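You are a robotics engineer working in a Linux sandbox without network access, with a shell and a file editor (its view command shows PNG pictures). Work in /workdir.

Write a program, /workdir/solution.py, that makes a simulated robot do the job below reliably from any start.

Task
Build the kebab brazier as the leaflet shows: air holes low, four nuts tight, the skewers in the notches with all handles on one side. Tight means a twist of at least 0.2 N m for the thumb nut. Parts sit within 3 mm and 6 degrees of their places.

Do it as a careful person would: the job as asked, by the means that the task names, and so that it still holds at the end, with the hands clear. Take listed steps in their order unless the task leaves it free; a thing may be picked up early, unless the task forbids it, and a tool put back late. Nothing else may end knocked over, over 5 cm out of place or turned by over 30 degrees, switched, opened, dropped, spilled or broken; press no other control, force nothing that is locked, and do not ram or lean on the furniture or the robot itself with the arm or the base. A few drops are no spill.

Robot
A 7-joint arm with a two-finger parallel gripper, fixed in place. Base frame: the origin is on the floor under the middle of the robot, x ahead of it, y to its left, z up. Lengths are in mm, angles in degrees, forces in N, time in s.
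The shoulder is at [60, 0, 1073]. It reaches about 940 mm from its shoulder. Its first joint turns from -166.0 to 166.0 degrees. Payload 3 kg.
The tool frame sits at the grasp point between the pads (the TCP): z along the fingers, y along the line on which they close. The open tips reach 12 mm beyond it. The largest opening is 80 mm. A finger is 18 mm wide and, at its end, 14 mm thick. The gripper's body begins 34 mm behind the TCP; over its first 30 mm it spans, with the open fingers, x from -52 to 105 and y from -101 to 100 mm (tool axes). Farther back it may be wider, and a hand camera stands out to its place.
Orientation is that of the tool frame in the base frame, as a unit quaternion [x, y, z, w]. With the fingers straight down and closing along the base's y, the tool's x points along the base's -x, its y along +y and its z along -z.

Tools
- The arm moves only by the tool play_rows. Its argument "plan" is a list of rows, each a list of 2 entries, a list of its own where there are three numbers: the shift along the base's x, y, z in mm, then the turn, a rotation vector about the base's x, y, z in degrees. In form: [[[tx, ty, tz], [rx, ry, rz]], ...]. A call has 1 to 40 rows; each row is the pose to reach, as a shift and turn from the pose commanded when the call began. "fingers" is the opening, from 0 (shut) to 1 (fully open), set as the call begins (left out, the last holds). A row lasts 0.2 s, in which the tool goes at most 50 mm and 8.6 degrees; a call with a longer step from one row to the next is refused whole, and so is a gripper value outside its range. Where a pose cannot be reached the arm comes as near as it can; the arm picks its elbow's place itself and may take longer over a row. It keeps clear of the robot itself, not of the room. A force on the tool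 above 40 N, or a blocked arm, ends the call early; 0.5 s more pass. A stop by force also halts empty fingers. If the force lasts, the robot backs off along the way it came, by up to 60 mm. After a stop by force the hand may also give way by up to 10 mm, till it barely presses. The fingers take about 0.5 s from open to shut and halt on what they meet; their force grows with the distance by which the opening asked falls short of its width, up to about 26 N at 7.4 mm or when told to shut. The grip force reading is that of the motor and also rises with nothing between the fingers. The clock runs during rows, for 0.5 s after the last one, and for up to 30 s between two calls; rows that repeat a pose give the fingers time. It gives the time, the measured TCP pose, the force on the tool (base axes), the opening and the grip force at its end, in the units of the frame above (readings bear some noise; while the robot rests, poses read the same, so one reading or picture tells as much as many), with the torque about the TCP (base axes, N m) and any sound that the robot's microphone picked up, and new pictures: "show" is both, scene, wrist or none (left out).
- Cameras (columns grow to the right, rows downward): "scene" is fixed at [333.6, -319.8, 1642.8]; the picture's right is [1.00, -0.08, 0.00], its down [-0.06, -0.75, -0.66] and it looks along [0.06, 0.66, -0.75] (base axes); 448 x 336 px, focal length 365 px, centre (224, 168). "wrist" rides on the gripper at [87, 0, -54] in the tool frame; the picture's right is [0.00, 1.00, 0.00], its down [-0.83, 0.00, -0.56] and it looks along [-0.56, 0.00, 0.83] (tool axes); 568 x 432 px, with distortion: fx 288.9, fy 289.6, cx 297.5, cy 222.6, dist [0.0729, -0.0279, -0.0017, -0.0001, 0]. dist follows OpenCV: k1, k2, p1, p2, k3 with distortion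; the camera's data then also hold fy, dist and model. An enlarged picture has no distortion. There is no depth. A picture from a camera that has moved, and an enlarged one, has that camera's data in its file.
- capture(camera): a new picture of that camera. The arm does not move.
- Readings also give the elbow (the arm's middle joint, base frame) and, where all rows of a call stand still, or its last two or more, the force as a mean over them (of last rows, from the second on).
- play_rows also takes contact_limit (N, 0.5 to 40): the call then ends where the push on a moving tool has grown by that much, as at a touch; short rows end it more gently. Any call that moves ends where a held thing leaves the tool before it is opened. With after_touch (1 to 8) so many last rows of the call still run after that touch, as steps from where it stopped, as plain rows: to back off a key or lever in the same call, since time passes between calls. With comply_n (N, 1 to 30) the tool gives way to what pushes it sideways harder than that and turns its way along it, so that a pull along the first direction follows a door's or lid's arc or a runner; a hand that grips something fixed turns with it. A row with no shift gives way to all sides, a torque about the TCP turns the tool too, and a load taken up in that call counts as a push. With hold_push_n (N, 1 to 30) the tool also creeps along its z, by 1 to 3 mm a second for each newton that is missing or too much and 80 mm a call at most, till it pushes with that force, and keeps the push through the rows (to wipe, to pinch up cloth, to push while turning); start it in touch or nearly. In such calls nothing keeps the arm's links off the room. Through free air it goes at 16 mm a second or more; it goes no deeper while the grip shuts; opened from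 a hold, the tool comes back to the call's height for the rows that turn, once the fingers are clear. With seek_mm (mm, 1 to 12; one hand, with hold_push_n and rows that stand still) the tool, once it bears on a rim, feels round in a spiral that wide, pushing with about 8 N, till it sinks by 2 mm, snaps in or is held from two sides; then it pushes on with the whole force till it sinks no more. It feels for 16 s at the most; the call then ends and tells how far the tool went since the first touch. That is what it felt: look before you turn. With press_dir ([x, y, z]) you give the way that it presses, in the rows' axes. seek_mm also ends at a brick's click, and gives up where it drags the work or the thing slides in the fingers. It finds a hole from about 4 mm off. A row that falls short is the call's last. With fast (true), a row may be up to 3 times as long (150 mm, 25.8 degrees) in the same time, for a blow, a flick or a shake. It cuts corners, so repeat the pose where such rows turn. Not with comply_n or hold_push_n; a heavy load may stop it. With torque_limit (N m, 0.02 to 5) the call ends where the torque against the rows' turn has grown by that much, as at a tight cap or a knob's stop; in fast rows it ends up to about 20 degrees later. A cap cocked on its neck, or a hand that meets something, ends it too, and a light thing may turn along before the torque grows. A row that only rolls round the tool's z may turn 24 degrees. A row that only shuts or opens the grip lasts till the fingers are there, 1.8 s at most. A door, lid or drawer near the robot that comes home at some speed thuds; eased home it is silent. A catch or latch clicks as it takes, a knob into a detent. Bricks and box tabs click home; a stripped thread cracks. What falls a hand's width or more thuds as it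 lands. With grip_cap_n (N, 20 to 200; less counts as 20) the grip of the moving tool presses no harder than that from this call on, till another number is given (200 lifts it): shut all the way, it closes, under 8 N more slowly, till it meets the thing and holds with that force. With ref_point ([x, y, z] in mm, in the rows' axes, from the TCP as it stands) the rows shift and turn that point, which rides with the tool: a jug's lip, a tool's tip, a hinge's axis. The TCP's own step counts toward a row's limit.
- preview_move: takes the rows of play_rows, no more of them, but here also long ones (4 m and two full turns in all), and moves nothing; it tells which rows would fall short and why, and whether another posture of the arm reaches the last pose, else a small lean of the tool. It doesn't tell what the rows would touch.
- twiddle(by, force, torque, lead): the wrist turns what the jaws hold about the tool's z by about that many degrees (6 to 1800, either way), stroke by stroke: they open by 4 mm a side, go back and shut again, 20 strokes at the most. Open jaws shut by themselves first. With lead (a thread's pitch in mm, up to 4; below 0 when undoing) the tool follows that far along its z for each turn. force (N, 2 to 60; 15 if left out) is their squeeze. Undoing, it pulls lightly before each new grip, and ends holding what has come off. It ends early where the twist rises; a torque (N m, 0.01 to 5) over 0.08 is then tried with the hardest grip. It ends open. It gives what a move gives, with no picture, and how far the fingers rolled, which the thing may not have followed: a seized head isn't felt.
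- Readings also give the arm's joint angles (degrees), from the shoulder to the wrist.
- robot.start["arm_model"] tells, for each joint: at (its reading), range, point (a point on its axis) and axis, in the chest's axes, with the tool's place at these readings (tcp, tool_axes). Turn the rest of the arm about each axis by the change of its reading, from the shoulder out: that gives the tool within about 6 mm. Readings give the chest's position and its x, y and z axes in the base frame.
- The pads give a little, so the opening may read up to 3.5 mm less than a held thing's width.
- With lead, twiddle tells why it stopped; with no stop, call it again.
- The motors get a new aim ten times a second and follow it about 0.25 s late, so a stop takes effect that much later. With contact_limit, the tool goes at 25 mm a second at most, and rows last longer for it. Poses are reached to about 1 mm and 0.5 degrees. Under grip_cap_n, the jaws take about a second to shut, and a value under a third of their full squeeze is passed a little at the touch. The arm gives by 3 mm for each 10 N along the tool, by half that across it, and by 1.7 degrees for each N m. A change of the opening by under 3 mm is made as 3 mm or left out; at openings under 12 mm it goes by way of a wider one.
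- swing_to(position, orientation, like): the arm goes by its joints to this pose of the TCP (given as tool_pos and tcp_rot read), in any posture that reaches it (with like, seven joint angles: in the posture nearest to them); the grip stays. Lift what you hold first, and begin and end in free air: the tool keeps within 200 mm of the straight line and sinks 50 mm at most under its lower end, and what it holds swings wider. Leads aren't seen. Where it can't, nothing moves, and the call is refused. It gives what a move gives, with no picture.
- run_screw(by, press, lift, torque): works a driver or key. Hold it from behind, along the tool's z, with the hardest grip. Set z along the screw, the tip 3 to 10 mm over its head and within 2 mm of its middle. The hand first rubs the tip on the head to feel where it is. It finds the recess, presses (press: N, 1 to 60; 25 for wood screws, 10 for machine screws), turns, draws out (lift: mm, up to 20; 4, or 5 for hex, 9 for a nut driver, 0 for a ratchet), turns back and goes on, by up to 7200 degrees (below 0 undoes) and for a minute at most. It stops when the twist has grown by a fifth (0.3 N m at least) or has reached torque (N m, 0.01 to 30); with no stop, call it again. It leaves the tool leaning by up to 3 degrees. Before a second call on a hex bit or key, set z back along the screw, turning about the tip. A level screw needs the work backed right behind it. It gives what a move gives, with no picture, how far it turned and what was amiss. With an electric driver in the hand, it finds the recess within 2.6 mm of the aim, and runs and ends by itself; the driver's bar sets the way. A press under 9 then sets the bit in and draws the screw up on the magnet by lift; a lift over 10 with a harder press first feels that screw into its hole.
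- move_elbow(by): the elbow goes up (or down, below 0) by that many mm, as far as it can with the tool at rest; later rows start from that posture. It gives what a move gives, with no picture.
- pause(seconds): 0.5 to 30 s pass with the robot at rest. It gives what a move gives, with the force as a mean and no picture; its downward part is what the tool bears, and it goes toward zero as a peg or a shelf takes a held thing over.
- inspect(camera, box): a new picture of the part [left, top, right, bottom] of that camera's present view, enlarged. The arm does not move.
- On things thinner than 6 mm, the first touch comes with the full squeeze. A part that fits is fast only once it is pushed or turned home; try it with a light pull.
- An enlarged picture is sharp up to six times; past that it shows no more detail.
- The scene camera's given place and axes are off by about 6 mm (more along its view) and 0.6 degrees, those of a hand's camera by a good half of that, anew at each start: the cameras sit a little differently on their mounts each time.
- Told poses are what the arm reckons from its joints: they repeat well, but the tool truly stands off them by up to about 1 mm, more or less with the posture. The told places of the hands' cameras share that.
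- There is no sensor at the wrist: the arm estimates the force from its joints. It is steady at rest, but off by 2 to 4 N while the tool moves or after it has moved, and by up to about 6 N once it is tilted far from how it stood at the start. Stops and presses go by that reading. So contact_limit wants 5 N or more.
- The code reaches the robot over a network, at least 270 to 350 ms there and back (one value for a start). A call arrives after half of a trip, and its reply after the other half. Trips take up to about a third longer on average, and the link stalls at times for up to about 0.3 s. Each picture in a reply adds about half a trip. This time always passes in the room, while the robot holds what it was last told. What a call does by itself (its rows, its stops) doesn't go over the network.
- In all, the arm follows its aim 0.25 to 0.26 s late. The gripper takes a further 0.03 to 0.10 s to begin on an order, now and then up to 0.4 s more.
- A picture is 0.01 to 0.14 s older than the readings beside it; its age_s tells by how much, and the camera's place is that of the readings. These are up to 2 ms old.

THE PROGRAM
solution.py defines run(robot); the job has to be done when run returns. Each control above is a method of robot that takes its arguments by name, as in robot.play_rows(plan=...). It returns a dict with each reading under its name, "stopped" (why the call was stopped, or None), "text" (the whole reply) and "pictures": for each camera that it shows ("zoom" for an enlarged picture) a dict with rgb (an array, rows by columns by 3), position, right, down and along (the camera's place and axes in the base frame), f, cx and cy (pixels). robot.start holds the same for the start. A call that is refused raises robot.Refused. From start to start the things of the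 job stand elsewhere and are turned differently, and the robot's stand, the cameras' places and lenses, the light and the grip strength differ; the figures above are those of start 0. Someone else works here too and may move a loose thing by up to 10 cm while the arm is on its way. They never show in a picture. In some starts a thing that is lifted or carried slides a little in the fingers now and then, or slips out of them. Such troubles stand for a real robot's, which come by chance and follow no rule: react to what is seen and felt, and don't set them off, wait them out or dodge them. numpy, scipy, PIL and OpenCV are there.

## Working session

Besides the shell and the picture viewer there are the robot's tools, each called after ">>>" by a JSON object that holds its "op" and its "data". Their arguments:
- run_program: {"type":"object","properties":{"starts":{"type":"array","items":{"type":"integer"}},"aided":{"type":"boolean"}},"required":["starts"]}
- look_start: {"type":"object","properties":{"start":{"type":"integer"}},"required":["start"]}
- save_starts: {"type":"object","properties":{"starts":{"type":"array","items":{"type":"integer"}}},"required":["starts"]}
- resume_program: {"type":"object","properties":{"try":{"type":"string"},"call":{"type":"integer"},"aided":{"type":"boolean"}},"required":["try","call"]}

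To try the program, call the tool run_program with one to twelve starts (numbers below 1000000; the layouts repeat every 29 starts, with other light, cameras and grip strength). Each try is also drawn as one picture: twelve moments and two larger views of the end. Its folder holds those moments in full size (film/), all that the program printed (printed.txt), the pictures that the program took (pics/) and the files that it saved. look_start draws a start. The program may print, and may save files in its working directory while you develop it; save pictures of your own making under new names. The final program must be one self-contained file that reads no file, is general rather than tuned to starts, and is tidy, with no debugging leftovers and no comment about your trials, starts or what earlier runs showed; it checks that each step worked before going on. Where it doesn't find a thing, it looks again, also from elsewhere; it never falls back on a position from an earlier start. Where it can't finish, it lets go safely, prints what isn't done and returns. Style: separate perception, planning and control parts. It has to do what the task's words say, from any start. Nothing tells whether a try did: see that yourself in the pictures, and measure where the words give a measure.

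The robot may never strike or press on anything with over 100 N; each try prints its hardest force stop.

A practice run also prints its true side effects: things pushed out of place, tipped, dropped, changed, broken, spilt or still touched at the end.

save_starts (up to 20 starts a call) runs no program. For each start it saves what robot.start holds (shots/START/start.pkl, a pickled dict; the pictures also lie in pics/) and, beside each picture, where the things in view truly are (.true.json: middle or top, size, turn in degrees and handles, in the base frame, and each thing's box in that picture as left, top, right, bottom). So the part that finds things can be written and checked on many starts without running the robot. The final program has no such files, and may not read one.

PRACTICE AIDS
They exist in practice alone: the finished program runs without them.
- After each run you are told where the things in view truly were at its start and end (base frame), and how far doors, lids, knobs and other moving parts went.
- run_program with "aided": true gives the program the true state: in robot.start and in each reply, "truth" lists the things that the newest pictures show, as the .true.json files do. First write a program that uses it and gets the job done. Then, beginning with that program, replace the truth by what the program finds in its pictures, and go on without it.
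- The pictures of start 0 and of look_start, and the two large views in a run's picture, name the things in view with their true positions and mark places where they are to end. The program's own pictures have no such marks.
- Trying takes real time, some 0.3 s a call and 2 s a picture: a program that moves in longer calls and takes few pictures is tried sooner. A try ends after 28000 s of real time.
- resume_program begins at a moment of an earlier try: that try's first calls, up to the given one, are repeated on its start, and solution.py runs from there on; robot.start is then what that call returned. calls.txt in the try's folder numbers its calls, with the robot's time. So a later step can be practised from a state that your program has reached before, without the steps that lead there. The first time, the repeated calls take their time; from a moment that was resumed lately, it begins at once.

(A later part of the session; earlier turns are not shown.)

View /workdir/runs/066_start310/film.png

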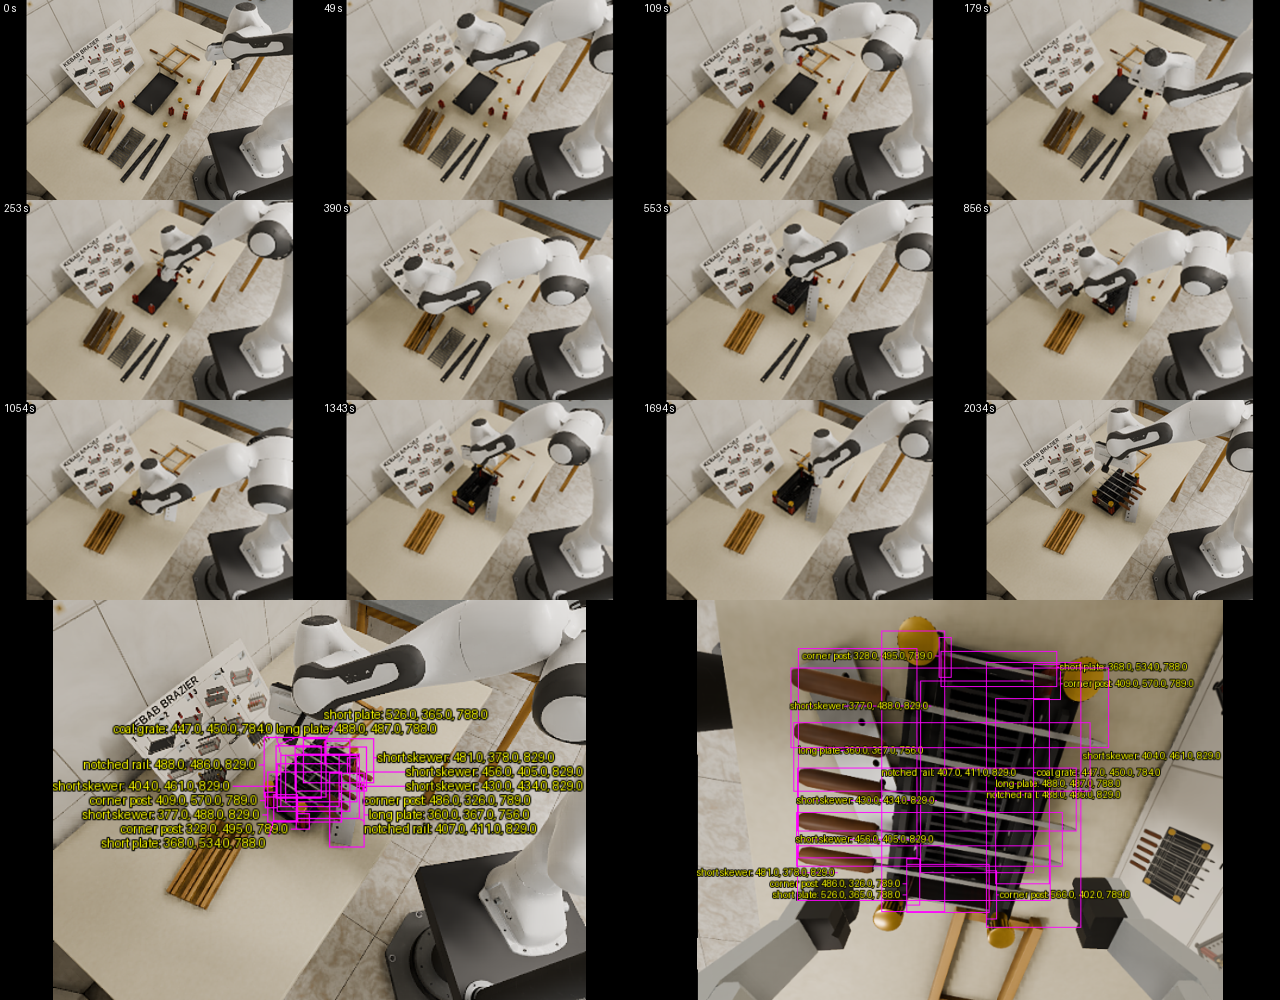

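```bash
cd /workdir && ls src && wc -l src/* && cat src/8*.py src/9*.py 2>/dev/null | head -520
```

```text
00_head.py
10_geometry.py
15_colours.py
20_parts.py
30_camera.py
35_search.py
40_calibration.py
45_scene.py
47_tracking.py
48_fallen.py
50_kinematics.py
55_grips.py
60_planner.py
70_arm.py
75_survey.py
80_handler.py
90_builder.py
    25 src/00_head.py
   191 src/10_geometry.py
    85 src/15_colours.py
   212 src/20_parts.py
   219 src/30_camera.py
    91 src/35_search.py
    74 src/40_calibration.py
   222 src/45_scene.py
   125 src/47_tracking.py
   230 src/48_fallen.py
    83 src/50_kinematics.py
    76 src/55_grips.py
   539 src/60_planner.py
   130 src/70_arm.py
    79 src/75_survey.py
   368 src/80_handler.py
   124 src/90_builder.py
  2873 total
# ----------------------------------------------------------------------------
# Control: taking things and setting them down
# ----------------------------------------------------------------------------

class Handler:
    """Carries out plans, and keeps the scene up to date as it does."""

    HOVER = ROD_TOP + 9
    LOW_HOVER = 25.0
    CLIMB = 190.0
    SEEN = 0.35
    SEEN_AGAIN = {GRATE: 0.8, RAIL: 0.8, SKEWER: 0.6}
    SEATED = 4.5
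    HANGING = 3.2
    ASTRAY = 2.5
    ON_EDGE = 1.9
    RUB_CREEP = 1.0
    OFFSETS = [(0, 0), (0, 0), (0, 1.6), (0, -1.6), (2, 0), (-2, 0)]
    SLOT_OFFSETS = [(0, across) for across in (0, 0, 1.4, -1.4, 2.8, -2.8, 4.2, -4.2)]
    TWISTS = (0.3, 0.3, 0.3, 0.3, 0.25, 0.22)

    def __init__(self, arm, eye, planner):
        self.arm = arm
        self.eye = eye
        self.planner = planner
        self.scene = planner.scene
        self.held = None
        self.in_hand = np.eye(4)

    @property
    def load(self):
        return NOTHING if self.held is None else self.held.kind.solid.at(self.in_hand)

    def check_hold(self):
        if self.held is not None:
            self.held.pose = self.arm.pose @ self.in_hand
            if self.arm.opening < 1.0:
                thing, self.held = self.held, None
                thing.fallen = True
                raise Setback(f"the {thing.kind.name} slipped out", thing)

    def slide(self, tool, speed=120.0, **options):
        self.arm.slide(tool, speed, **options)
        self.check_hold()

    def rise(self):
        if self.planner.aloft(self.arm.aim, self.load)[2, 3] > self.arm.aim[2, 3] + 1:
            if self.held is None and not is_under(self.arm.aim, backed(self.arm.aim, APPROACH)):
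                self.slide(backed(self.arm.aim, APPROACH), 60)
            self.slide(self.planner.aloft(self.arm.aim, self.load))

    def find_way(self, tool):
        """The stops of a way to a pose. If none is free from where the hand is, it first climbs in a straight line."""
        with suppress(NoWay):
            return self.planner.route(self.arm.joints, tool, self.load, self.arm.opening)
        if self.arm.kinematics.solve(tool) is not None:
            self.slide(self.planner.drawn_in(self.planner.aloft(self.arm.aim, self.load), self.CLIMB))
        return self.planner.route(self.arm.joints, tool, self.load, self.arm.opening)

    def travel(self, tool):
        for stop in self.find_way(tool):
            self.arm.swing(stop)
            self.check_hold()
            if self.arm.stopped:
                raise Setback("the arm was stopped on its way")

    def carry(self, tool):
        """Take the held thing to a pose: low over the table, or else by the arm's joints."""
        way = self.planner.low_way(self.arm.joints, tool, self.load, self.arm.opening)
        if way is not None:
            self.slide(shift(z=way[0][2, 3] - self.arm.aim[2, 3]) @ self.arm.aim)
            self.arm.trace(way[1:] + way[-1:])
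            self.check_hold()
        if way is None or self.arm.stopped or np.abs(self.arm.joints - self.arm.kinematics.solve(tool)).max() > 35:
            self.rise()
            self.travel(self.planner.aloft(tool, self.load))
        self.slide(tool)

    def sight(self, thing, search, before=None):
        """Update a thing's pose from a new picture; gives how well it shows. It should show about as well as before."""
        view = self.eye.look()
        if thing.carrier is self.scene.rack:
            self.watch_carrier(thing.carrier, view)
        fit = track_standing(self.scene, thing, [view], search)
        if fit.support < self.SEEN or fit.count < 15:
            raise Setback(f"the {thing.kind.name} is not where it was", thing)
        self.scene.move(thing, fit.pose)
        if before is not None and thing.kind in self.SEEN_AGAIN and (
                fit.support < before * self.SEEN_AGAIN[thing.kind] or end_support(self.scene, thing, view) < self.SEEN):
            raise Setback(f"the {thing.kind.name} seems to have been moved", thing)
        return fit.support

    def reach(self, plan):
        """Bring the open fingers round a thing; gives the pose that they are to have there."""
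        thing, grip = plan.thing, plan.grip
        on_thing = inverse(thing.pose) @ plan.pick.tool
        self.travel(self.planner.aloft(backed(plan.pick.tool, APPROACH), thing.kind.solid.at(inverse(grip.tool))))
        support = self.sight(thing, 7)
        self.slide(backed(thing.pose @ on_thing, APPROACH), opening=plan.pick.opening)
        self.sight(thing, 3, None if thing.failed_grips else support)
        tool = plan.pick.tool if plan.action is TIGHTEN else thing.pose @ on_thing
        self.slide(backed(tool, APPROACH - 10))
        self.slide(backed(tool, -grip.sink), 40, contact_limit=8)
        if distance(self.arm.pose, tool) > 4:
            raise Setback(f"the hand did not get round the {thing.kind.name}", thing)
        if self.arm.stopped and not grip.sink:
            self.slide(backed(self.arm.aim, 1.5))
        if thing.kind is RAIL and not (thing.fallen or thing.failed_grips) and has_slid(thing, self.eye.look()):
            raise Setback("the rail seems to have been moved", thing)
        return tool

    def grasp(self, plan):
        tool, width = self.reach(plan), plan.grip.width
        if plan.grip.sink:
            self.arm.pinch()
        else:
            self.arm.set_opening(0)
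        if not max(0.6 * width - 0.5, width - 6) < self.arm.opening < width + 2.5:
            self.slide(backed(self.arm.aim, plan.grip.sink))
            self.arm.set_opening(plan.pick.opening)
            raise Setback(f"the fingers did not close on the {plan.thing.kind.name}", plan.thing)
        miss = transform(inverse(self.arm.pose), tool[:3, 3])
        self.in_hand = shift(miss[0], 0, miss[2]) @ inverse(plan.grip.tool)

    def lift(self, thing):
        self.scene.things.remove(thing)
        self.held, thing.carrier, thing.stand = thing, None, thing.pose
        self.slide(shift(z=22) @ self.arm.aim, 40)

    def view_load(self):
        kind, corners = self.held.kind, np.vstack(self.load.corners())
        if kind in (GRATE, RAIL) or self.arm.opening > 40:
            return self.eye.look()
        shown = corners[corners[:, 0] > -15] if kind in PLATES else corners
        return self.eye.look_closely(transform(self.arm.pose, shown))

    def watch_load(self):
        """Take note of how the held thing lies between the pads; gives by how many degrees it has swung."""
        if self.held.kind is SKEWER:
            return 0.0
        fit = track_held(self.scene, self.held, self.view_load(), self.arm.pose)
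        if fit.support < 0.55 or fit.count < 15:
            return 0.0
        before, self.in_hand = self.in_hand, inverse(self.arm.pose) @ fit.pose
        self.check_hold()
        return rotation_between(before, self.in_hand)[1]

    def watch_carrier(self, carrier, view):
        """Where the base or the rack seems to stand from here."""
        track, sure = (track_base, 0.75) if carrier is self.scene.base else (track_holder, 0.6)
        fit = track(self.scene, carrier, [view], carrier.pose, self.load.at(self.arm.pose))
        if fit.tried > 60 and fit.support < 0.2:
            raise Setback(f"the {carrier.kind.name} is not where it was", carrier)
        if fit.count < 40 or fit.support < sure:
            return carrier.pose
        if distance(fit.pose, carrier.pose) > 1.8 or angle(fit.pose, carrier.pose) > 0.6:
            self.scene.move(carrier, fit.pose)
        return fit.pose

    def hoisted(self, tool, level):
        """The pose straight over or under another in which the load's lowest point is at a level."""
        return shift(z=level - lowest(self.load.at(tool))) @ tool

    def hover(self, place, offset, level):
        """Hold the thing over a place, moved along and across it; gives the tool's pose down there."""
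        tool = place @ inverse(self.in_hand)
        tool = pose(offset[0] * np.cross(UP, place[:3, 1]) + offset[1] * place[:3, 1]) @ tool
        self.slide(self.hoisted(tool, level))
        return tool

    def lower(self, tool, push):
        """Go down till the held thing meets something; gives how far over the goal that was."""
        self.slide(shift(z=-2.5) @ tool, 30, contact_limit=push)
        return self.arm.pose[2, 3] - tool[2, 3]

    def enter(self, tool):
        """Start a plate into its posts; tells whether it went. An end that catches swings it without being felt."""
        inside = shift(z=WALL - 7) @ tool
        if self.lower(inside, 6) > 0 and self.lower(inside, 11) > 2:
            return False
        return not has_swung(self.held, self.view_load(), self.arm.pose)

    def urge(self, tool, reach):
        """Go on from a touch short of a seat, feeling about on a rod's tip; tells whether the thing got there."""
        for _ in range(3):
            start = self.arm.pose[2, 3]
            if self.held.kind in (POST, RAIL, NUT) and self.held.pose[2, 3] > self.scene.table + ROD_SHOULDER - 4:
                self.arm.feel(3)
                self.check_hold()
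            else:
                self.lower(tool, 11)
            if self.arm.pose[2, 3] - tool[2, 3] < reach or self.arm.pose[2, 3] > start - 2:
                break
        return self.arm.pose[2, 3] - tool[2, 3] < reach

    def insert(self, place, carrier):
        """Lower the held thing to a place, trying round it for the way in."""
        kind, seating, along = self.held.kind, carrier is self.scene.base, 0.0
        reach = self.SEATED + (5.5 if kind in PLATES or seating and kind is NUT else 0)
        level = self.scene.table + self.HOVER if carrier else lowest(kind.solid.at(place)) + self.LOW_HOVER
        offsets = self.OFFSETS if seating else self.SLOT_OFFSETS if carrier else [(0, 0)]
        for attempt, offset in enumerate(np.array(offsets)):
            tool = self.hover(place, offset + (along, 0), level)
            swing = self.watch_load()
            if attempt and seating and kind in PLATES and abs(swing) > 2.5:
                along = -np.sign(swing * tool[:3, 1] @ place[:3, 1])
            tool = self.hover(place, offset + (along, 0), level)
            if not (seating and kind in PLATES) or self.enter(tool):
                if self.lower(tool, 6) < reach or seating and self.urge(tool, reach):
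                    return
            self.slide(self.hoisted(self.arm.aim, level))
        raise Setback(f"the {kind.name} does not go in", *filter(None, [carrier]))

    def deliver(self, hold, carrier):
        thing, place = self.held, hold.frame
        self.carry(self.planner.aloft(hold.tool, self.load) if carrier else shift(z=self.LOW_HOVER) @ hold.tool)
        if carrier is not None:
            on_carrier, view = inverse(carrier.pose) @ place, self.eye.look()
            place = self.watch_carrier(carrier, view) @ on_carrier
            if thing.kind in PLATES and carrier is self.scene.base:
                place = track_slots(self.scene, place, view, self.load.at(self.arm.pose))
        self.insert(place, carrier)
        self.release(hold.opening)
        thing.pose = pose(thing.pose[:3, 3], place[:3, :3]) if thing.kind is NUT else place
        thing.carrier = carrier

    def release(self, opening):
        self.scene.things.append(self.held)
        self.held = None
        self.arm.set_opening(opening)

    def let_go(self):
        """Set the held thing down on whatever lies under it."""
        self.lower(self.hoisted(self.arm.aim, self.scene.table), 8)
        self.release(self.arm.opening + 12)

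    def put_down(self):
        """Be rid of the held thing: where it came from, else wherever there is room."""
        self.rise()
        self.watch_load()
        for hold, carrier in islice(self.planner.refuges(self.held, inverse(self.in_hand)), 3):
            try:
                self.deliver(hold, carrier)
                return
            except Setback as setback:
                self.scene.doubt(*setback.suspects)
                if self.held is None:
                    raise
        self.let_go()

    def inspect(self, thing):
        """Check that a thing has stayed where it was let go of. If one on a rod has not, the base has moved."""
        search = 6 if thing.kind is SKEWER or thing.carrier is self.scene.rack else 4
        fit = track_standing(self.scene, thing, [self.eye.look()], search)
        if fit.support < self.SEEN:
            raise Setback(f"the {thing.kind.name} did not stay in place", thing)
        if thing.carrier is not self.scene.base:
            thing.pose = fit.pose
        elif distance(fit.pose, thing.pose) > self.ASTRAY:
            self.scene.doubt(thing if thing.kind in (GRATE, SKEWER) else self.scene.base)

    def press_home(self, rail):
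        """Press a rail down toward each end, which may hang on its rod's shoulder; tells whether both are down."""
        over, gaps = shift(z=22) @ self.arm.aim, []
        self.slide(over)
        self.arm.set_opening(0)
        for x in both(1.5 * NOTCH_PITCH):
            ready = pose(x * rail.pose[:3, 0]) @ over
            tool = shift(z=rail.pose[2, 3] + RAIL.size[2] - lowest(finger_solid(0).at(ready))) @ ready
            self.slide(ready)
            if self.lower(tool, 8) > self.HANGING:
                self.arm.feel(3)
            gaps.append(self.arm.pose[2, 3] - tool[2, 3])
            self.slide(ready)
        return max(gaps) < self.HANGING

    def may_be_rolled(self, skewer):
        """A skewer's square blade is sure to lie flat only across both bars of the rest."""
        return skewer.fallen or skewer.pose[2, 3] < self.scene.table + REST.size[2] or tilt_of(skewer.pose) > 4

    def roll_flat(self, skewer):
        """Rub to and fro across a blade that may be wedged on edge in its notches; tells whether it lies flat.

        The press makes the skewer creep a little toward its point.
        """
        tool = downward(transform(skewer.pose, (SKEWER_OFFSET, 0, 14.5)), yaw_of(skewer.pose) + 180)
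        self.travel(self.planner.aloft(tool))
        self.slide(shift(z=12) @ tool, opening=0)
        self.lower(tool, 6)
        for stroke in (5, -10, 12, -14):
            self.arm.rub(stroke * skewer.pose[:3, 1])
            gap = self.arm.pose[2, 3] - tool[2, 3]
            if gap < self.ON_EDGE:
                break
        skewer.pose = skewer.pose @ shift(self.RUB_CREEP)
        self.rise()
        return gap < self.ON_EDGE

    def transfer(self, plan):
        thing, hold = plan.thing, plan.place
        rolled = plan.action is SEAT and thing.kind is SKEWER and self.may_be_rolled(thing)
        self.grasp(plan)
        self.lift(thing)
        self.deliver(hold._replace(frame=hold.frame @ shift(-self.RUB_CREEP * rolled)), plan.outcome.carrier)
        if plan.action is SEAT and thing.kind is RAIL and not self.press_home(thing):
            thing.carrier = None
            raise Setback("a rail does not lie flat")
        self.rise()
        if rolled and not self.roll_flat(thing):
            thing.carrier, thing.fallen = None, True
            raise Setback("a skewer does not lie flat")
        if plan.action is TURN:
            thing.pose = plan.outcome.pose
            self.scene.doubt(thing)
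        else:
            thing.fallen = False
            self.inspect(thing)

    def tow(self, plan):
        self.grasp(plan)
        start = self.arm.pose
        self.slide(pose((plan.place.tool - plan.pick.tool)[:3, 3]) @ self.arm.aim, 20, contact_limit=20)
        self.scene.move(self.scene.rack, pose((self.arm.pose - start)[:3, 3] * (1, 1, 0)) @ self.scene.rack.pose)
        self.scene.doubt(self.scene.rack)
        self.arm.set_opening(plan.place.opening)
        self.rise()

    def drag(self, plan):
        self.reach(plan)
        self.arm.rub((plan.place.tool - plan.pick.tool)[:3, 3])
        plan.thing.pose, plan.thing.fallen = plan.outcome.pose, True
        self.scene.doubt(plan.thing)
        self.rise()

    def is_raised(self, seat):
        """Whether a nut looks more as if it stood at the top of its thread than in its seat."""
        views, scene = [self.eye.look()], self.scene.supposing(self.scene.of_kind(NUT))
        high, low = (track_standing(scene, Thing(NUT, shift(z=rise) @ seat), views, 2) for rise in (NUT_TRAVEL, 0))
        return high.count > low.count

    def tighten(self, plan):
        """Screw a nut down till the twist rises; last with less twist, in case the jaws slip before that."""
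        nut = plan.thing
        self.reach(plan)
        seat = min((self.scene.base.pose @ each for each in SEATS[NUT]), key=lambda each: distance(each, nut.pose))
        height, lowest_grip = self.arm.pose[2, 3], (seat @ plan.grip.tool)[2, 3] + 1
        for twist in self.TWISTS:
            self.arm.twiddle(by=1800, lead=1, torque=twist)
            nut.tight = "torque" in (self.arm.stopped or "")
            if nut.tight:
                break
            height = max(height - NUT_TRAVEL / 2, lowest_grip)
            self.slide(downward((*plan.pick.tool[:2, 3], height), yaw_of(self.arm.pose)), 40)
        self.rise()
        if not nut.tight and self.is_raised(seat):
            nut.carrier = None
            raise Setback("a nut does not catch on its thread")
        nut.pose = seat
        if not nut.tight:
            raise Setback("a nut does not come tight", nut)
        self.inspect(nut)

    def carry_out(self, plan):
        try:
            {TOW: self.tow, DRAG: self.drag, TIGHTEN: self.tighten}.get(plan.action, self.transfer)(plan)
        except Setback:
            plan.thing.failed_grips.append(plan.grip)
            raise
# ----------------------------------------------------------------------------
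# The job
# ----------------------------------------------------------------------------

class Builder:
    """Works through the leaflet's steps, and looks into whatever goes wrong."""

    PATIENCE = 16
    REPEATS = 6
    MOST_MOVES = 45

    def __init__(self, robot):
        self.arm = Arm(robot)
        self.eye = Eye(robot, self.arm)
        self.surveyor = Surveyor(robot, self.arm, self.eye)
        self.scene = self.surveyor.survey()
        self.planner = Planner(self.arm.kinematics, self.scene)
        self.handler = Handler(self.arm, self.eye, self.planner)

    def look_from(self, tools):
        views = []
        for tool in tools:
            tool = max(tool, self.planner.aloft(tool), key=lambda each: each[2, 3])
            with suppress(NoWay):
                self.handler.travel(tool)
                if self.arm.opening < Arm.FULL_OPENING - 2:
                    self.arm.set_opening(Arm.FULL_OPENING)
                views.append(self.eye.look())
        return views

    def look_round(self, place):
        azimuth = self.arm.kinematics.azimuth(place)
        centre = np.r_[place[:2], self.scene.table] - max(self.arm.kinematics.radius(place) - 720, 0) * heading(azimuth)
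        return self.look_from(downward(centre + (0, 0, 240) + 20 * heading(azimuth + yaw), azimuth + yaw, 14)
                              for yaw in (345, 270, 180, 95))

    def look_into(self, suspect):
        """Find a thing anew: where it was, else anywhere on the table."""
        review(self.scene, self.look_round(suspect.centre), suspect)
        if self.scene.lost:
            centre = self.scene.base.pose[:3, 3]
            views = self.look_from(self.surveyor.station_poses(MAIN_STATIONS + SPARE_STATIONS, centre))
            for thing in seek_lost(self.scene, views, centre, 750):
                review(self.scene, self.look_round(thing.centre), thing)

    def clear_hand(self):
        if self.handler.held is not None:
            self.scene.doubt(self.handler.held)
            self.handler.put_down()
        self.handler.rise()

    def advance(self, last):
        """Make one move toward the end of a step, or of an earlier one that has come undone."""
        self.clear_hand()
        while self.scene.doubtful:
            self.look_into(self.scene.doubtful[0])
            del self.scene.doubtful[0]
        step = self.planner.first_open(last)
        if step is not None:
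            plan = self.planner.next_move(step)
            if plan is None:
                raise Setback(f"no {step.name} can be taken", *self.scene.loose(step), *self.scene.lost)
            self.handler.carry_out(plan)

    def do_step(self, step):
        reasons = []
        for _ in range(self.MOST_MOVES):
            if not self.scene.doubtful and self.planner.first_open(step) is None:
                return
            try:
                self.advance(step)
            except Setback as setback:
                self.scene.doubt(*setback.suspects)
                reasons.append(str(setback))
                if len(reasons) > self.PATIENCE or reasons.count(reasons[-1]) > self.REPEATS:
                    raise
        raise Setback(f"the {step.name}s take too many moves")

    def check_work(self):
        """Look at the finished brazier from all sides; tells whether its top is still as it was put."""
        views = self.look_round(self.scene.base.centre)
        follow_carrier(self.scene, self.scene.base, views)
        for thing in self.scene.of_kind(NUT, SKEWER):
            fit = track_standing(self.scene, thing, views, 5)
            if fit.support < Handler.SEEN:
                self.scene.doubt(thing)
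            elif thing.kind is SKEWER and distance(fit.pose, thing.pose) > TOLERANCE:
                thing.pose, thing.carrier = fit.pose, None
        return not self.scene.doubtful and not self.scene.loose(SKEWER)

    def build(self):
        for _ in range(3):
            for step in STEPS:
                self.do_step(step)
            if self.check_work():
                return
        raise Setback("the finished brazier does not look right")

    def withdraw(self):
        """Set down what is held and take the hand away from the work."""
        with suppress(Setback):
            self.clear_hand()
        with suppress(Setback):
            if self.handler.held is not None:
                self.handler.let_go()
            self.handler.rise()

    def undone(self):
        counts = {f"{kind.name}(s) not in place": len(self.scene.vacant(kind)) for kind in STEPS}
        counts["nut(s) not tight"] = len(self.planner.slack_nuts())
        return [f"{count} {fault}" for fault, count in counts.items() if count]


def run(robot):
    try:
        builder = Builder(robot)
    except Setback as setback:
        print(f"Nothing is built: {setback}.")
        return
    try:
        builder.build()
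    except Exception as trouble:
        builder.withdraw()
        print(f"Not done: {trouble}.", *builder.undone(), sep="\n")
```

```bash
cd /workdir && ls -l --time-style=full-iso runs/066_start310/solution.py runs/066_start310/film.png runs/066_start311/film.png | cut -c20-; awk '$2>250 && $2<480' runs/066_start310/calls.txt | cut -c1-150 | awk '{printf "%s | ", $0} END {print ""}'; ls runs/066_start310/pics | grep png | sed -n 20,75p | tr '\n' ' '; cat src/47_tracking.py; cat src/45_scene.py | sed -n 1,222p
```

```text
agent 1534503 1970-01-01 00:00:00.000000000 +0000 runs/066_start310/film.png
agent  145415 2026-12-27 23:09:31.021336452 +0000 runs/066_start310/solution.py
agent 1461432 1970-01-01 00:00:00.000000000 +0000 runs/066_start311/film.png
139 253.3 s play_rows | 140 256.0 s play_rows | 141 257.9 s play_rows | 142 259.7 s play_rows | 143 260.1 s capture | 144 263.6 s swing_to | 145 265.2 s pause | 146 265.6 s capture | 147 267.9 s play_rows | 148 268.2 s capture | 149 269.9 s play_rows | 150 272.2 s play_rows | 151 274.1 s play_rows | 152 275.7 s play_rows | 153 277.3 s play_rows | 154 282.1 s play_rows | 155 283.4 s play_rows | 156 283.7 s capture | 157 285.4 s play_rows | 158 285.8 s inspect | 159 289.0 s play_rows | 160 291.6 s play_rows | 161 293.1 s play_rows | 162 293.5 s inspect | 163 295.5 s play_rows | 164 297.9 s play_rows | 165 299.3 s play_rows | 166 301.0 s play_rows | 167 302.2 s play_rows | 168 302.6 s inspect | 169 306.2 s play_rows | 170 309.0 s play_rows | 171 309.4 s inspect | 172 312.6 s play_rows | 173 314.0 s play_rows | 174 315.9 s play_rows | 175 317.2 s play_rows | 176 317.5 s inspect | 177 320.7 s play_rows | 178 323.5 s play_rows | 179 323.8 s inspect | 180 327.0 s play_rows | 181 328.5 s play_rows | 182 330.4 s play_rows | 183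 331.6 s play_rows | 184 331.9 s inspect | 185 334.9 s play_rows | 186 337.8 s play_rows | 187 338.1 s inspect | 188 341.3 s play_rows | 189 343.1 s play_rows | 190 344.9 s play_rows | 191 346.6 s play_rows | 192 347.0 s capture | 193 350.4 s swing_to | 194 351.8 s pause | 195 352.1 s capture | 196 354.4 s play_rows | 197 354.7 s capture | 198 356.4 s play_rows | 199 358.7 s play_rows | 200 360.6 s play_rows | 201 362.2 s play_rows | 202 363.7 s play_rows | 203 368.6 s play_rows | 204 369.9 s play_rows | 205 370.2 s capture | 206 372.1 s play_rows | 207 372.4 s inspect | 208 375.4 s play_rows | 209 378.3 s play_rows | 210 378.6 s inspect | 211 382.6 s play_rows | 212 384.4 s play_rows | 213 386.3 s play_rows | 214 386.6 s capture | 215 389.8 s swing_to | 216 391.1 s pause | 217 391.4 s capture | 218 394.5 s play_rows | 219 394.8 s capture | 220 396.6 s play_rows | 221 398.9 s play_rows | 222 400.8 s play_rows | 223 402.4 s play_rows | 224 403.8 s play_rows | 225 408.8 s play_rows | 226 410.1 s play_rows | 227 410.4 s capture | 228 412.2 s play_rows | 229 412.5 s inspect | 230 414.9 s play_rows | 231 417.8 s play_rows | 232 418.1 s inspect | 233 421.8 s play_rows | 234 423.7 s play_rows | 235 425.5 s play_rows | 236 425.9 s capture | 237 429.3 s swing_to | 238 430.6 s pause | 239 431.0 s capture | 240 434.1 s play_rows | 241 434.4 s capture | 242 436.3 s play_rows | 243 438.6 s play_rows | 244 440.5 s play_rows | 245 442.2 s play_rows | 246 443.6 s play_rows | 247 449.6 s play_rows | 248 450.9 s play_rows | 249 451.2 s capture | 250 453.0 s play_rows | 251 453.4 s inspect | 252 455.9 s play_rows | 253 458.7 s play_rows | 254 459.1 s inspect | 255 462.8 s play_rows | 256 464.7 s play_rows | 257 466.6 s play_rows | 258 466.9 s capture | 259 470.9 s swing_to | 260 472.2 s pause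 | 261 472.6 s capture | 262 474.7 s play_rows | 263 475.1 s capture | 264 476.7 s play_rows | 265 479.0 s play_rows | 
074_wrist.png 078_wrist.png 080_wrist.png 090_wrist.png 092_zoom.png 098_wrist.png 102_wrist.png 104_wrist.png 114_wrist.png 118_wrist.png 121_wrist.png 125_wrist.png 128_wrist.png 130_wrist.png 139_wrist.png 142_zoom.png 148_wrist.png 151_wrist.png 153_wrist.png 162_wrist.png 164_zoom.png 171_wrist.png 174_wrist.png 177_wrist.png 186_wrist.png 188_zoom.png 192_zoom.png 199_zoom.png 202_zoom.png 208_zoom.png 211_zoom.png 217_zoom.png 220_zoom.png 225_wrist.png 229_wrist.png 231_wrist.png 240_wrist.png 242_zoom.png 245_zoom.png 249_wrist.png 253_wrist.png 255_wrist.png 263_wrist.png 266_zoom.png 269_zoom.png 273_wrist.png 276_wrist.png 279_wrist.png 287_wrist.png 289_zoom.png 293_zoom.png 297_wrist.png 300_wrist.png 302_wrist.png 311_wrist.png 313_wrist.png # ----------------------------------------------------------------------------
# Perception: following a known thing from close by
# ----------------------------------------------------------------------------

def is_slotted(thing, rack):
    skin = transform(inverse(rack.pose), thing.skin)
    foot = skin[skin[:, 2] < RACK.size[2] - 4]
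    return (thing.kind in PLATES and len(foot) > 10 and np.abs(wrap(foot[:, 1], SLOT_PITCH)).mean() < 7
            and np.all(np.abs(foot.mean(0)[:2]) < RACK.size[:2] / 2)
            and abs(thing.pose[:3, 1] @ rack.pose[:3, 1]) > 0.96)


def track_standing(scene, thing, views, search, held=NOTHING):
    """The fit of a thing that should still be about where it was. A plate in the rack may lean to either side."""
    kind = thing.kind
    toppled, reach = tilt_of(thing.pose) > 12, search / 2
    features = kind.marks if toppled else kind.details if scene.is_over_base(thing) else kind.features
    if is_slotted(thing, scene.rack):
        pivot = pose(thing.skin[np.argsort(thing.skin[:, 2])[:20]].mean(0), scene.rack.pose[:3, :3])
        spread = (search, 0.7, 0, 0.6 * search, 0, 0.5)
        steps = [move(x=way * search) for move in (shift, turn) for way in both(0.8)]
        if toppled:
            steps, reach = [shift(x) @ turn(x=lean) for x in (0, -10, 10) for lean in range(-14, 15, 2)], 16
    else:
        pivot = level_pose(*thing.centre, yaw_of(thing.pose))
        spread = (search, search, 0, 0, 0, {POST: 8.0, NUT: 8.0 * toppled}.get(kind, 1.5))
        steps = [pose(0.8 * search * heading(way)) for way in range(0, 360, 90)]
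    pivot, others = inverse(thing.pose) @ pivot, (scene.solid(thing) + held).grown(-0.5)
    fits = [fit_pose(views, features, thing.pose, spread, search, pivot, others)]
    for step in steps if fits[0].support < 0.7 else ():
        start = thing.pose @ pivot @ step @ inverse(pivot)
        fits.append(fit_pose(views, features, start, spread, reach, pivot, others))
    return max(fits, key=lambda fit: fit.count * (1.15 if fit is fits[0] else 1))


def end_support(scene, thing, view):
    """The share of a thing's crosswise edges that show. Its sides look the same wherever it has slid along them."""
    found = []
    for feature in thing.kind.features:
        points, pixels, normals = outline(view, feature.shape, thing.pose, scene.solid(thing), 2.0)
        lengthwise = unit(view.project(transform(thing.pose @ shift(1), points)) - pixels)
        crosswise = np.abs(np.sum(lengthwise * normals, axis=1)) > 0.7
        found += list(np.isfinite(find_edges(view, feature.colour, pixels[crosswise], normals[crosswise], 2.5)))
    return np.mean(found) if len(found) > 5 else 1.0


def has_slid(rail, view):
    """Whether, seen from close over a rail, the shaded wall of one of its notches is off its place."""
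    camera = transform(inverse(rail.pose), view.position)[0]
    wall = np.sign(camera) * (NOTCH_PITCH * np.round((abs(camera) - 50) / NOTCH_PITCH) - 3.5)
    offsets = np.arange(-27, 28)
    points = transform(rail.pose, box(wall + offsets, (-1, 0, 1), (8, 10, 12))).reshape(len(offsets), -1, 3)
    shade = sample(view.cue(darkness), view.project(points)).mean(1)
    return abs(offsets[8:-8][np.argmax(shade[8:-8] - np.maximum(shade[:-16], shade[16:]))]) > 5


def track_base(scene, base, views, guess, held=NOTHING):
    """The fit of the base with the posts and nuts on it. Its rim alone is easily taken for its shadow."""
    riders, onto_base = scene.riders(base), inverse(base.pose)
    features = BASE.details + [Feature(placed(onto_base @ thing.pose, feature.shape), feature.colour)
                               for thing in riders if thing.kind in (POST, NUT) for feature in thing.kind.features]
    others = scene.solid(base, *riders) + held
    work = Solid.union(thing.solid for thing in riders).at(onto_base).grown(-2.5)

    def fit(start):
        return fit_pose(views, features, start, (1, 1, 0, 0, 0, 0.3), 3, others=others + work.at(start))

    unmoved = fit(guess)
    if unmoved.support > 0.7:
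        return unmoved
    moved = max((fit(pose(3.5 * heading(way)) @ guess) for way in range(0, 360, 45)), key=merit)
    return moved if moved.count > 1.35 * unmoved.count else unmoved


def track_holder(scene, holder, views, guess, held=NOTHING, asides=(0, 10, -10)):
    """The fit of the rack or the skewers' rest. It may have been pushed aside, so its rim is sought first."""
    features, others = holder.kind.features, scene.solid(holder) + held

    def fit(shown, start, search):
        return fit_pose(views, shown, start, np.array([1, 1, 0, 0, 0, 0.3]) * search / 3, search, others=others)

    starts = [guess] + [fit(features[:1], guess @ shift(y=aside), 13).pose for aside in asides]
    return max((fit(features, start, 3) for start in starts), key=lambda each: each.count)


def track_slots(scene, place, view, held):
    """A plate's place, moved to where its two posts truly stand."""
    posts = sorted(scene.of_kind(POST), key=lambda post: distance(post.pose, place))[:2]
    ends, seen = [], []
    for post in posts:
        ends.append(place @ shift(transform(inverse(place), post.centre)[0]))
        fit = track_standing(scene, post, [view], 2, held)
        trust = fit.count / (fit.count + 8) * (fit.support > 0.5 and distance(fit.pose, ends[-1]) < 4)
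        seen.append(blend(ends[-1], fit.pose, trust)[:3, 3])
    skew = bearing(seen[1] - seen[0]) - bearing((ends[1] - ends[0])[:3, 3])
    return level_pose(*np.mean(seen, axis=0), yaw_of(place) + skew)


def has_swung(plate, view, tool):
    """Whether the near top corner of a held plate has left its place in the picture."""
    end = np.sign(plate.pose[:3, 0] @ tool[:3, 0]) * plate.kind.size[0] / 2
    corner = transform(plate.pose, box([end], spaced(-0.6, 0.6, 0.3), [plate.kind.size[2]]))
    pixels = view.project(corner)
    onward = view.project(corner + 1.8 * tool[:3, 0]) - pixels
    return np.isfinite(find_edges(view, MIRROR, pixels, unit(onward), np.linalg.norm(onward[0]))).mean() < 0.5


def track_held(scene, thing, view, tool):
    """The fit of a thing between the pads, where it may have slid and swung."""
    kind, pivot = thing.kind, inverse(thing.pose) @ tool
    features, others = kind.details, scene.solid()
    if roll_of(pivot) > 45:
        starts = [tool @ turn(x=roll) @ inverse(pivot) for roll in (0, 5, -5, 10, -10)]
        return max((fit_pose([view], kind.marks, start, (2, 0.4, 2, 4, 4, 1), 4, pivot, others) for start in starts),
                   key=merit)

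    def likelihood(fit):
        moved = inverse(tool) @ fit.pose @ pivot
        return fit.support - 0.005 * (distance(moved, np.eye(4)) + angle(moved, np.eye(4)))

    starts = [tool @ shift(x, 0, z) @ turn(y=swing) @ inverse(pivot) for swing in (0, 2.5, -2.5, 5, -5)
              for x, z in ((0, 0), (2, 0), (-2, 0), (4, 0), (-4, 0), (0, 3), (0, 6), (0, 9))]
    rough = max((fit_pose([view], features, start, (1, 0.4, 1, 0.3, 1, 0.3), 1.5, pivot, others) for start in starts),
                key=likelihood)
    return fit_pose([view], features, rough.pose, (3, 0.4, 5, 0.3, 3, 0.3), 0.5, pivot, others)
# ----------------------------------------------------------------------------
# Perception: what stands where on the table
# ----------------------------------------------------------------------------

STOCK = {BASE: 1, GRATE: 1, RAIL: 2, RACK: 1, REST: 1, POST: 4, NUT: 4, LEAFLET: 1, SKEWER: 5}
TABLE_HEIGHTS = (640.0, 860.0)


def nearest_views(views, point, count=5):
    showing = [view for view in views if sample(view.clear(), view.project(point)).item() > 0.5]
    return sorted(showing, key=lambda view: np.linalg.norm(view.position - point))[:count]


def likeness(views, colour, points):
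    """How much some points look like a colour, as a mean over the pictures that show them."""
    shown, alike = np.sum([(sample(view.clear(), view.project(points)).sum(),
                            sample(view.cue(colour.likeness) * view.clear(), view.project(points)).sum())
                           for view in views], axis=0)
    return alike / max(shown, 1e-6)


def break_in_edge(views, frame):
    """How much the gleaming edge along a frame's x fades at the origin, as between two plates."""
    gap, flanks = (transform(frame, box(xs, (-1, 0, 1), [0])) for xs in (spaced(-8, 8, 4), (-40, -32, -24, 24, 32, 40)))
    return likeness(views, GLEAM, flanks) - likeness(views, GLEAM, gap)


def work_centre(picture):
    """Roughly where the job lies, from the red and brass things in the scene camera's picture."""
    rgb = picture["rgb"].reshape(-1, 3).astype(float)
    view = View(picture, balance=1 / np.median(rgb, axis=0))
    pixels = np.argwhere((view.cue(RED.likeness) > 0.5) | (view.cue(BRASS.likeness) > 0.5))[:, ::-1]
    points = view.at_height(pixels, np.mean(TABLE_HEIGHTS) + 20)
    points = points[np.abs(np.linalg.norm(points[:, :2], axis=1) - 650) < 350]
    if len(points) < 10:
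        return None
    crowd = cKDTree(points).query_ball_point(points, 300)
    return np.median(points[max(crowd, key=len)], axis=0)


def find_base(views, centre):
    """The base's pose, which also tells the table's height."""
    found = []
    for height in spaced(*TABLE_HEIGHTS, 20):
        space = ColourSpace(views, (*centre[:2], height), 550, 24, cell=5.0)
        found += space.search(BASE.patches, np.eye(4), BASE.folds, least=0.5)[:1]
    for _, guess in sorted(found, key=lambda entry: -entry[0])[:3]:
        fit = fit_pose(nearest_views(views, guess[:3, 3]), BASE.features, guess, (15, 15, 20, 0, 0, 5), 20)
        if fit.support > 0.3:
            return fit.pose
    return None


def find_brink(views, feet, yaw):
    """How clearly a straight edge shows beyond some points on the table, and how far out it lies."""
    outward, across, heights = transform(turn(z=-yaw), feet).T
    lines, spots = outward.max() + np.arange(-12, 320, 4), spaced(across.min(), across.max(), 12)
    points = transform(turn(z=yaw), box(lines, spots, [heights.min()])).reshape(len(lines), -1, 3)
    steps, count = 0, 60
    for view in views:
        colours, clear = (sample(image, view.project(points)) for image in (view.cue(logarithm), view.clear()))
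        shown = np.minimum(clear[2:], clear[:-2]) > 0.99
        steps = steps + np.sum(np.tanh((colours[2:] - colours[:-2]) / 0.05) * shown[..., None], axis=1)
        count = count + shown.sum(1)
    steps = np.abs(steps).max(1) / count
    return steps.max(), max(lines[steps.argmax() if steps.max() > 0.3 else 0], outward.max())


def find_ground(views, scene):
    """The corners of the table top. It is taken to end at the last thing on it where no edge shows."""
    feet = np.vstack([thing.skin for thing in scene.things])
    feet = feet[feet[:, 2] < scene.table + 12]
    toward = bearing(-feet.mean(0))
    front = max(toward + np.arange(-60, 61, 1.5), key=lambda yaw: find_brink(views, feet, yaw)[0])
    ahead, left, right = (find_brink(views, feet, front + side)[1] for side in (0, 90, -90))
    return transform(turn(z=front), box((np.min(feet @ heading(front)), ahead), (-right, left), [0]))[[0, 1, 3, 2], :2]


class Scene:
    """The things that are found, lost or in need of another look, and the ground: the outline of the table."""

    def __init__(self, base):
        self.table = base[2, 3]
        self.base = Thing(BASE, base)
        self.things = [self.base]
        self.lost = []
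        self.doubtful = []
        self.ground = np.zeros((0, 2))

    def supposing(self, gone=(), added=()):
        """The scene as it would be after a change."""
        scene = copy(self)
        scene.things = [thing for thing in self.things if thing not in gone] + list(added)
        return scene

    @property
    def rack(self):
        return self.of_kind(RACK)[0]

    @property
    def top(self):
        """How high over the table the parts reach."""
        return max(np.max(thing.solid.corners(), axis=(0, 1))[2] for thing in self.of_kind(BASE, *STEPS)) - self.table

    def of_kind(self, *kinds):
        return [thing for thing in self.things if thing.kind in kinds]

    def solid(self, *without):
        return Solid.union([thing.solid for thing in self.things if thing not in without])

    def loose(self, *kinds):
        return [thing for thing in self.of_kind(*kinds) if thing.carrier is not self.base]

    def is_over_base(self, thing):
        return bool(np.all(np.abs(transform(inverse(self.base.pose), thing.centre)[:2]) < BASE.size[:2] / 2))

    def riders(self, carrier):
        return [thing for thing in self.things if thing.carrier is carrier]

    def move(self, thing, frame):
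        for rider in self.riders(thing):
            rider.pose = frame @ inverse(thing.pose) @ rider.pose
        thing.pose = frame

    def missing(self):
        return [kind for kind, count in STOCK.items() if len(self.of_kind(kind)) < count]

    def doubt(self, *things):
        self.doubtful += [thing for thing in things if thing not in self.doubtful]

    def forget(self, thing):
        if thing in self.things:
            self.things.remove(thing)
            thing.stand = thing.pose
        if thing not in self.lost:
            self.lost.append(thing)

    def vacant(self, kind):
        """The seats of a kind that are still empty."""
        seated = [thing.pose for thing in self.of_kind(kind) if thing.carrier is self.base]
        seats = [self.base.pose @ seat for seat in SEATS[kind]]
        return [seat for seat in seats if all(distance(seat, taken) > 15 for taken in seated)]

    def take_stock(self, views, strictness=1.0):
        """Find the things that are still missing."""
        space = ColourSpace(views, self.base.pose[:3, 3], 750)
        for kind in self.missing():
            for thing in self.discover(kind, space, STOCK[kind] - len(self.of_kind(kind)), strictness):
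                if kind is RACK:
                    self.things += [Thing(plate, thing.pose @ place, thing) for plate, place in RACK_LOAD]

    def discover(self, kind, space, count, strictness):
        guesses = [guess for stance in kind.stances
                   for guess in space.search(kind.patches, stance, kind.folds, 0.25 * strictness)]
        found = []
        for _, guess in sorted(guesses, key=lambda entry: -entry[0]):
            if len(found) < count and not self.is_taken(kind, guess):
                fit = self.examine(kind, guess, space.views)
                if fit.support > 0.4 * strictness and not self.is_taken(kind, fit.pose):
                    found.append(Thing(kind, fit.pose))
                    self.things.append(found[-1])
        return found

    def is_taken(self, kind, frame):
        """Whether a known thing stands where this one is thought to show its colour."""
        points = transform(frame, kind.patches[0].solid.skin(10.0))
        alike = [thing for thing in self.things if set(thing.kind.colours) & set(kind.colours)]
        taken = self.solid().grown(1) + Solid.union(thing.solid.grown((2, 2, 30)) for thing in alike)
        return taken.contains(points).mean() > 0.3

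    def is_borne(self, kind, frame):
        """Whether a thing would lie on the table or on something, at a pose."""
        height, skin = lowest(kind.solid.at(frame)) - self.table, transform(frame, kind.skin)
        return height > -5 and (height < 2 and tilt_of(frame) < 4 or self.solid().gap(skin.T) < 5)

    def laid(self, frame, stance):
        """A stance on the table, at a pose's place and heading."""
        return level_pose(*frame[:2, 3], self.table, yaw_of(frame)) @ shift(*-stance[:2, 3]) @ stance

    def examine(self, kind, guess, views):
        """The best fit of a thing near a rough guess."""
        middle = pose(kind.patches[0].solid.frames[:, :3, 3].mean(0))
        views = nearest_views(views, transform(guess, middle[:3, 3]))
        others = self.solid()

        def fit(features, start, spread, search):
            return fit_pose(views, features, start, spread, search, middle, others)

        if kind is SKEWER:
            guess = fit(kind.features[:1], guess, (8, 5, 8, 0, 8, 8), 7).pose
            ways = [guess @ middle @ turn(z=way) @ inverse(middle) for way in (0, 180)]
            laid = [self.laid(way @ middle, stance @ middle) for way in ways for stance in kind.stances[:2]]
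            resting = [fit(kind.features, each @ inverse(middle), (4, 3, 0, 0, 0, 3), 6) for each in laid]
            free = [fit(kind.features, way @ middle @ turn(y=dip) @ inverse(middle), (3, 2, 3, 0, 6, 3), 6)
                    for way in ways for dip in (-5, 0, 5)]
            fits = resting + [each._replace(count=0.9 * each.count) for each in free
                              if all(distance(each.pose, other.pose) > 7 or angle(each.pose, other.pose) > 3.5
                                     for other in resting)]
            fits = [each for each in fits if self.is_borne(kind, each.pose)] or resting
        elif kind is RACK:
            edges, faces = ([piece for plate, place in RACK_LOAD for piece in placed(place, plate.details[index].shape)]
                            for index in (0, 1))
            features = [Feature(edges, STEEL), Feature(faces + kind.features[0].shape, WOOD)]
            rough = max((fit(features, guess @ shift(along), (10, 3, 0, 0, 0, 2), 6) for along in (-16, -8, 0, 8, 16)),
                        key=lambda each: each.count).pose
            guess = max(kind.twins(rough), key=lambda twin: break_in_edge(views, twin @ shift(0, -SLOT_PITCH, 65)))
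            fits = [fit(features, guess, (3, 3, 0, 0, 0, 1), 3)]
        elif kind is NUT:
            fits = [fit(kind.features, guess @ shift(3 * x, 3 * y), (5, 5, 0, 0, 0, 0), 4) for x, y in CORNERS]
        elif kind is POST:
            fits = [fit(kind.features, guess @ turn(z=yaw), (5, 5, 0, 0, 0, 20), 5) for yaw in (0, 30, 60)]
        elif kind is GRATE:
            bed = [Feature(kind.patches[0].solid.corners(), IRON)]
            rough = max((fit(bed, guess @ shift(along, across), (7, 7, 0, 0, 0, 4), 7)
                         for along, across in product((0, -12, 12), repeat=2)), key=merit).pose
            fits = [fit(kind.features, rough @ shift(along), (3, 3, 0, 0, 0, 1.5), 3) for along in range(-16, 17, 4)]
        elif kind is LEAFLET:
            fits = [fit(kind.features, guess, (15, 15, 0, 0, 0, 4), 15)]
        else:
            fits = [fit(kind.features, guess @ shift(along, across), (7, 7, 0, 0, 0, 4), 7)
                    for along, across in product((0, -10, 10, -20, 20), (0, -8, 8) if kind is REST else [0])]
        return max(fits, key=lambda each: each.count)
```

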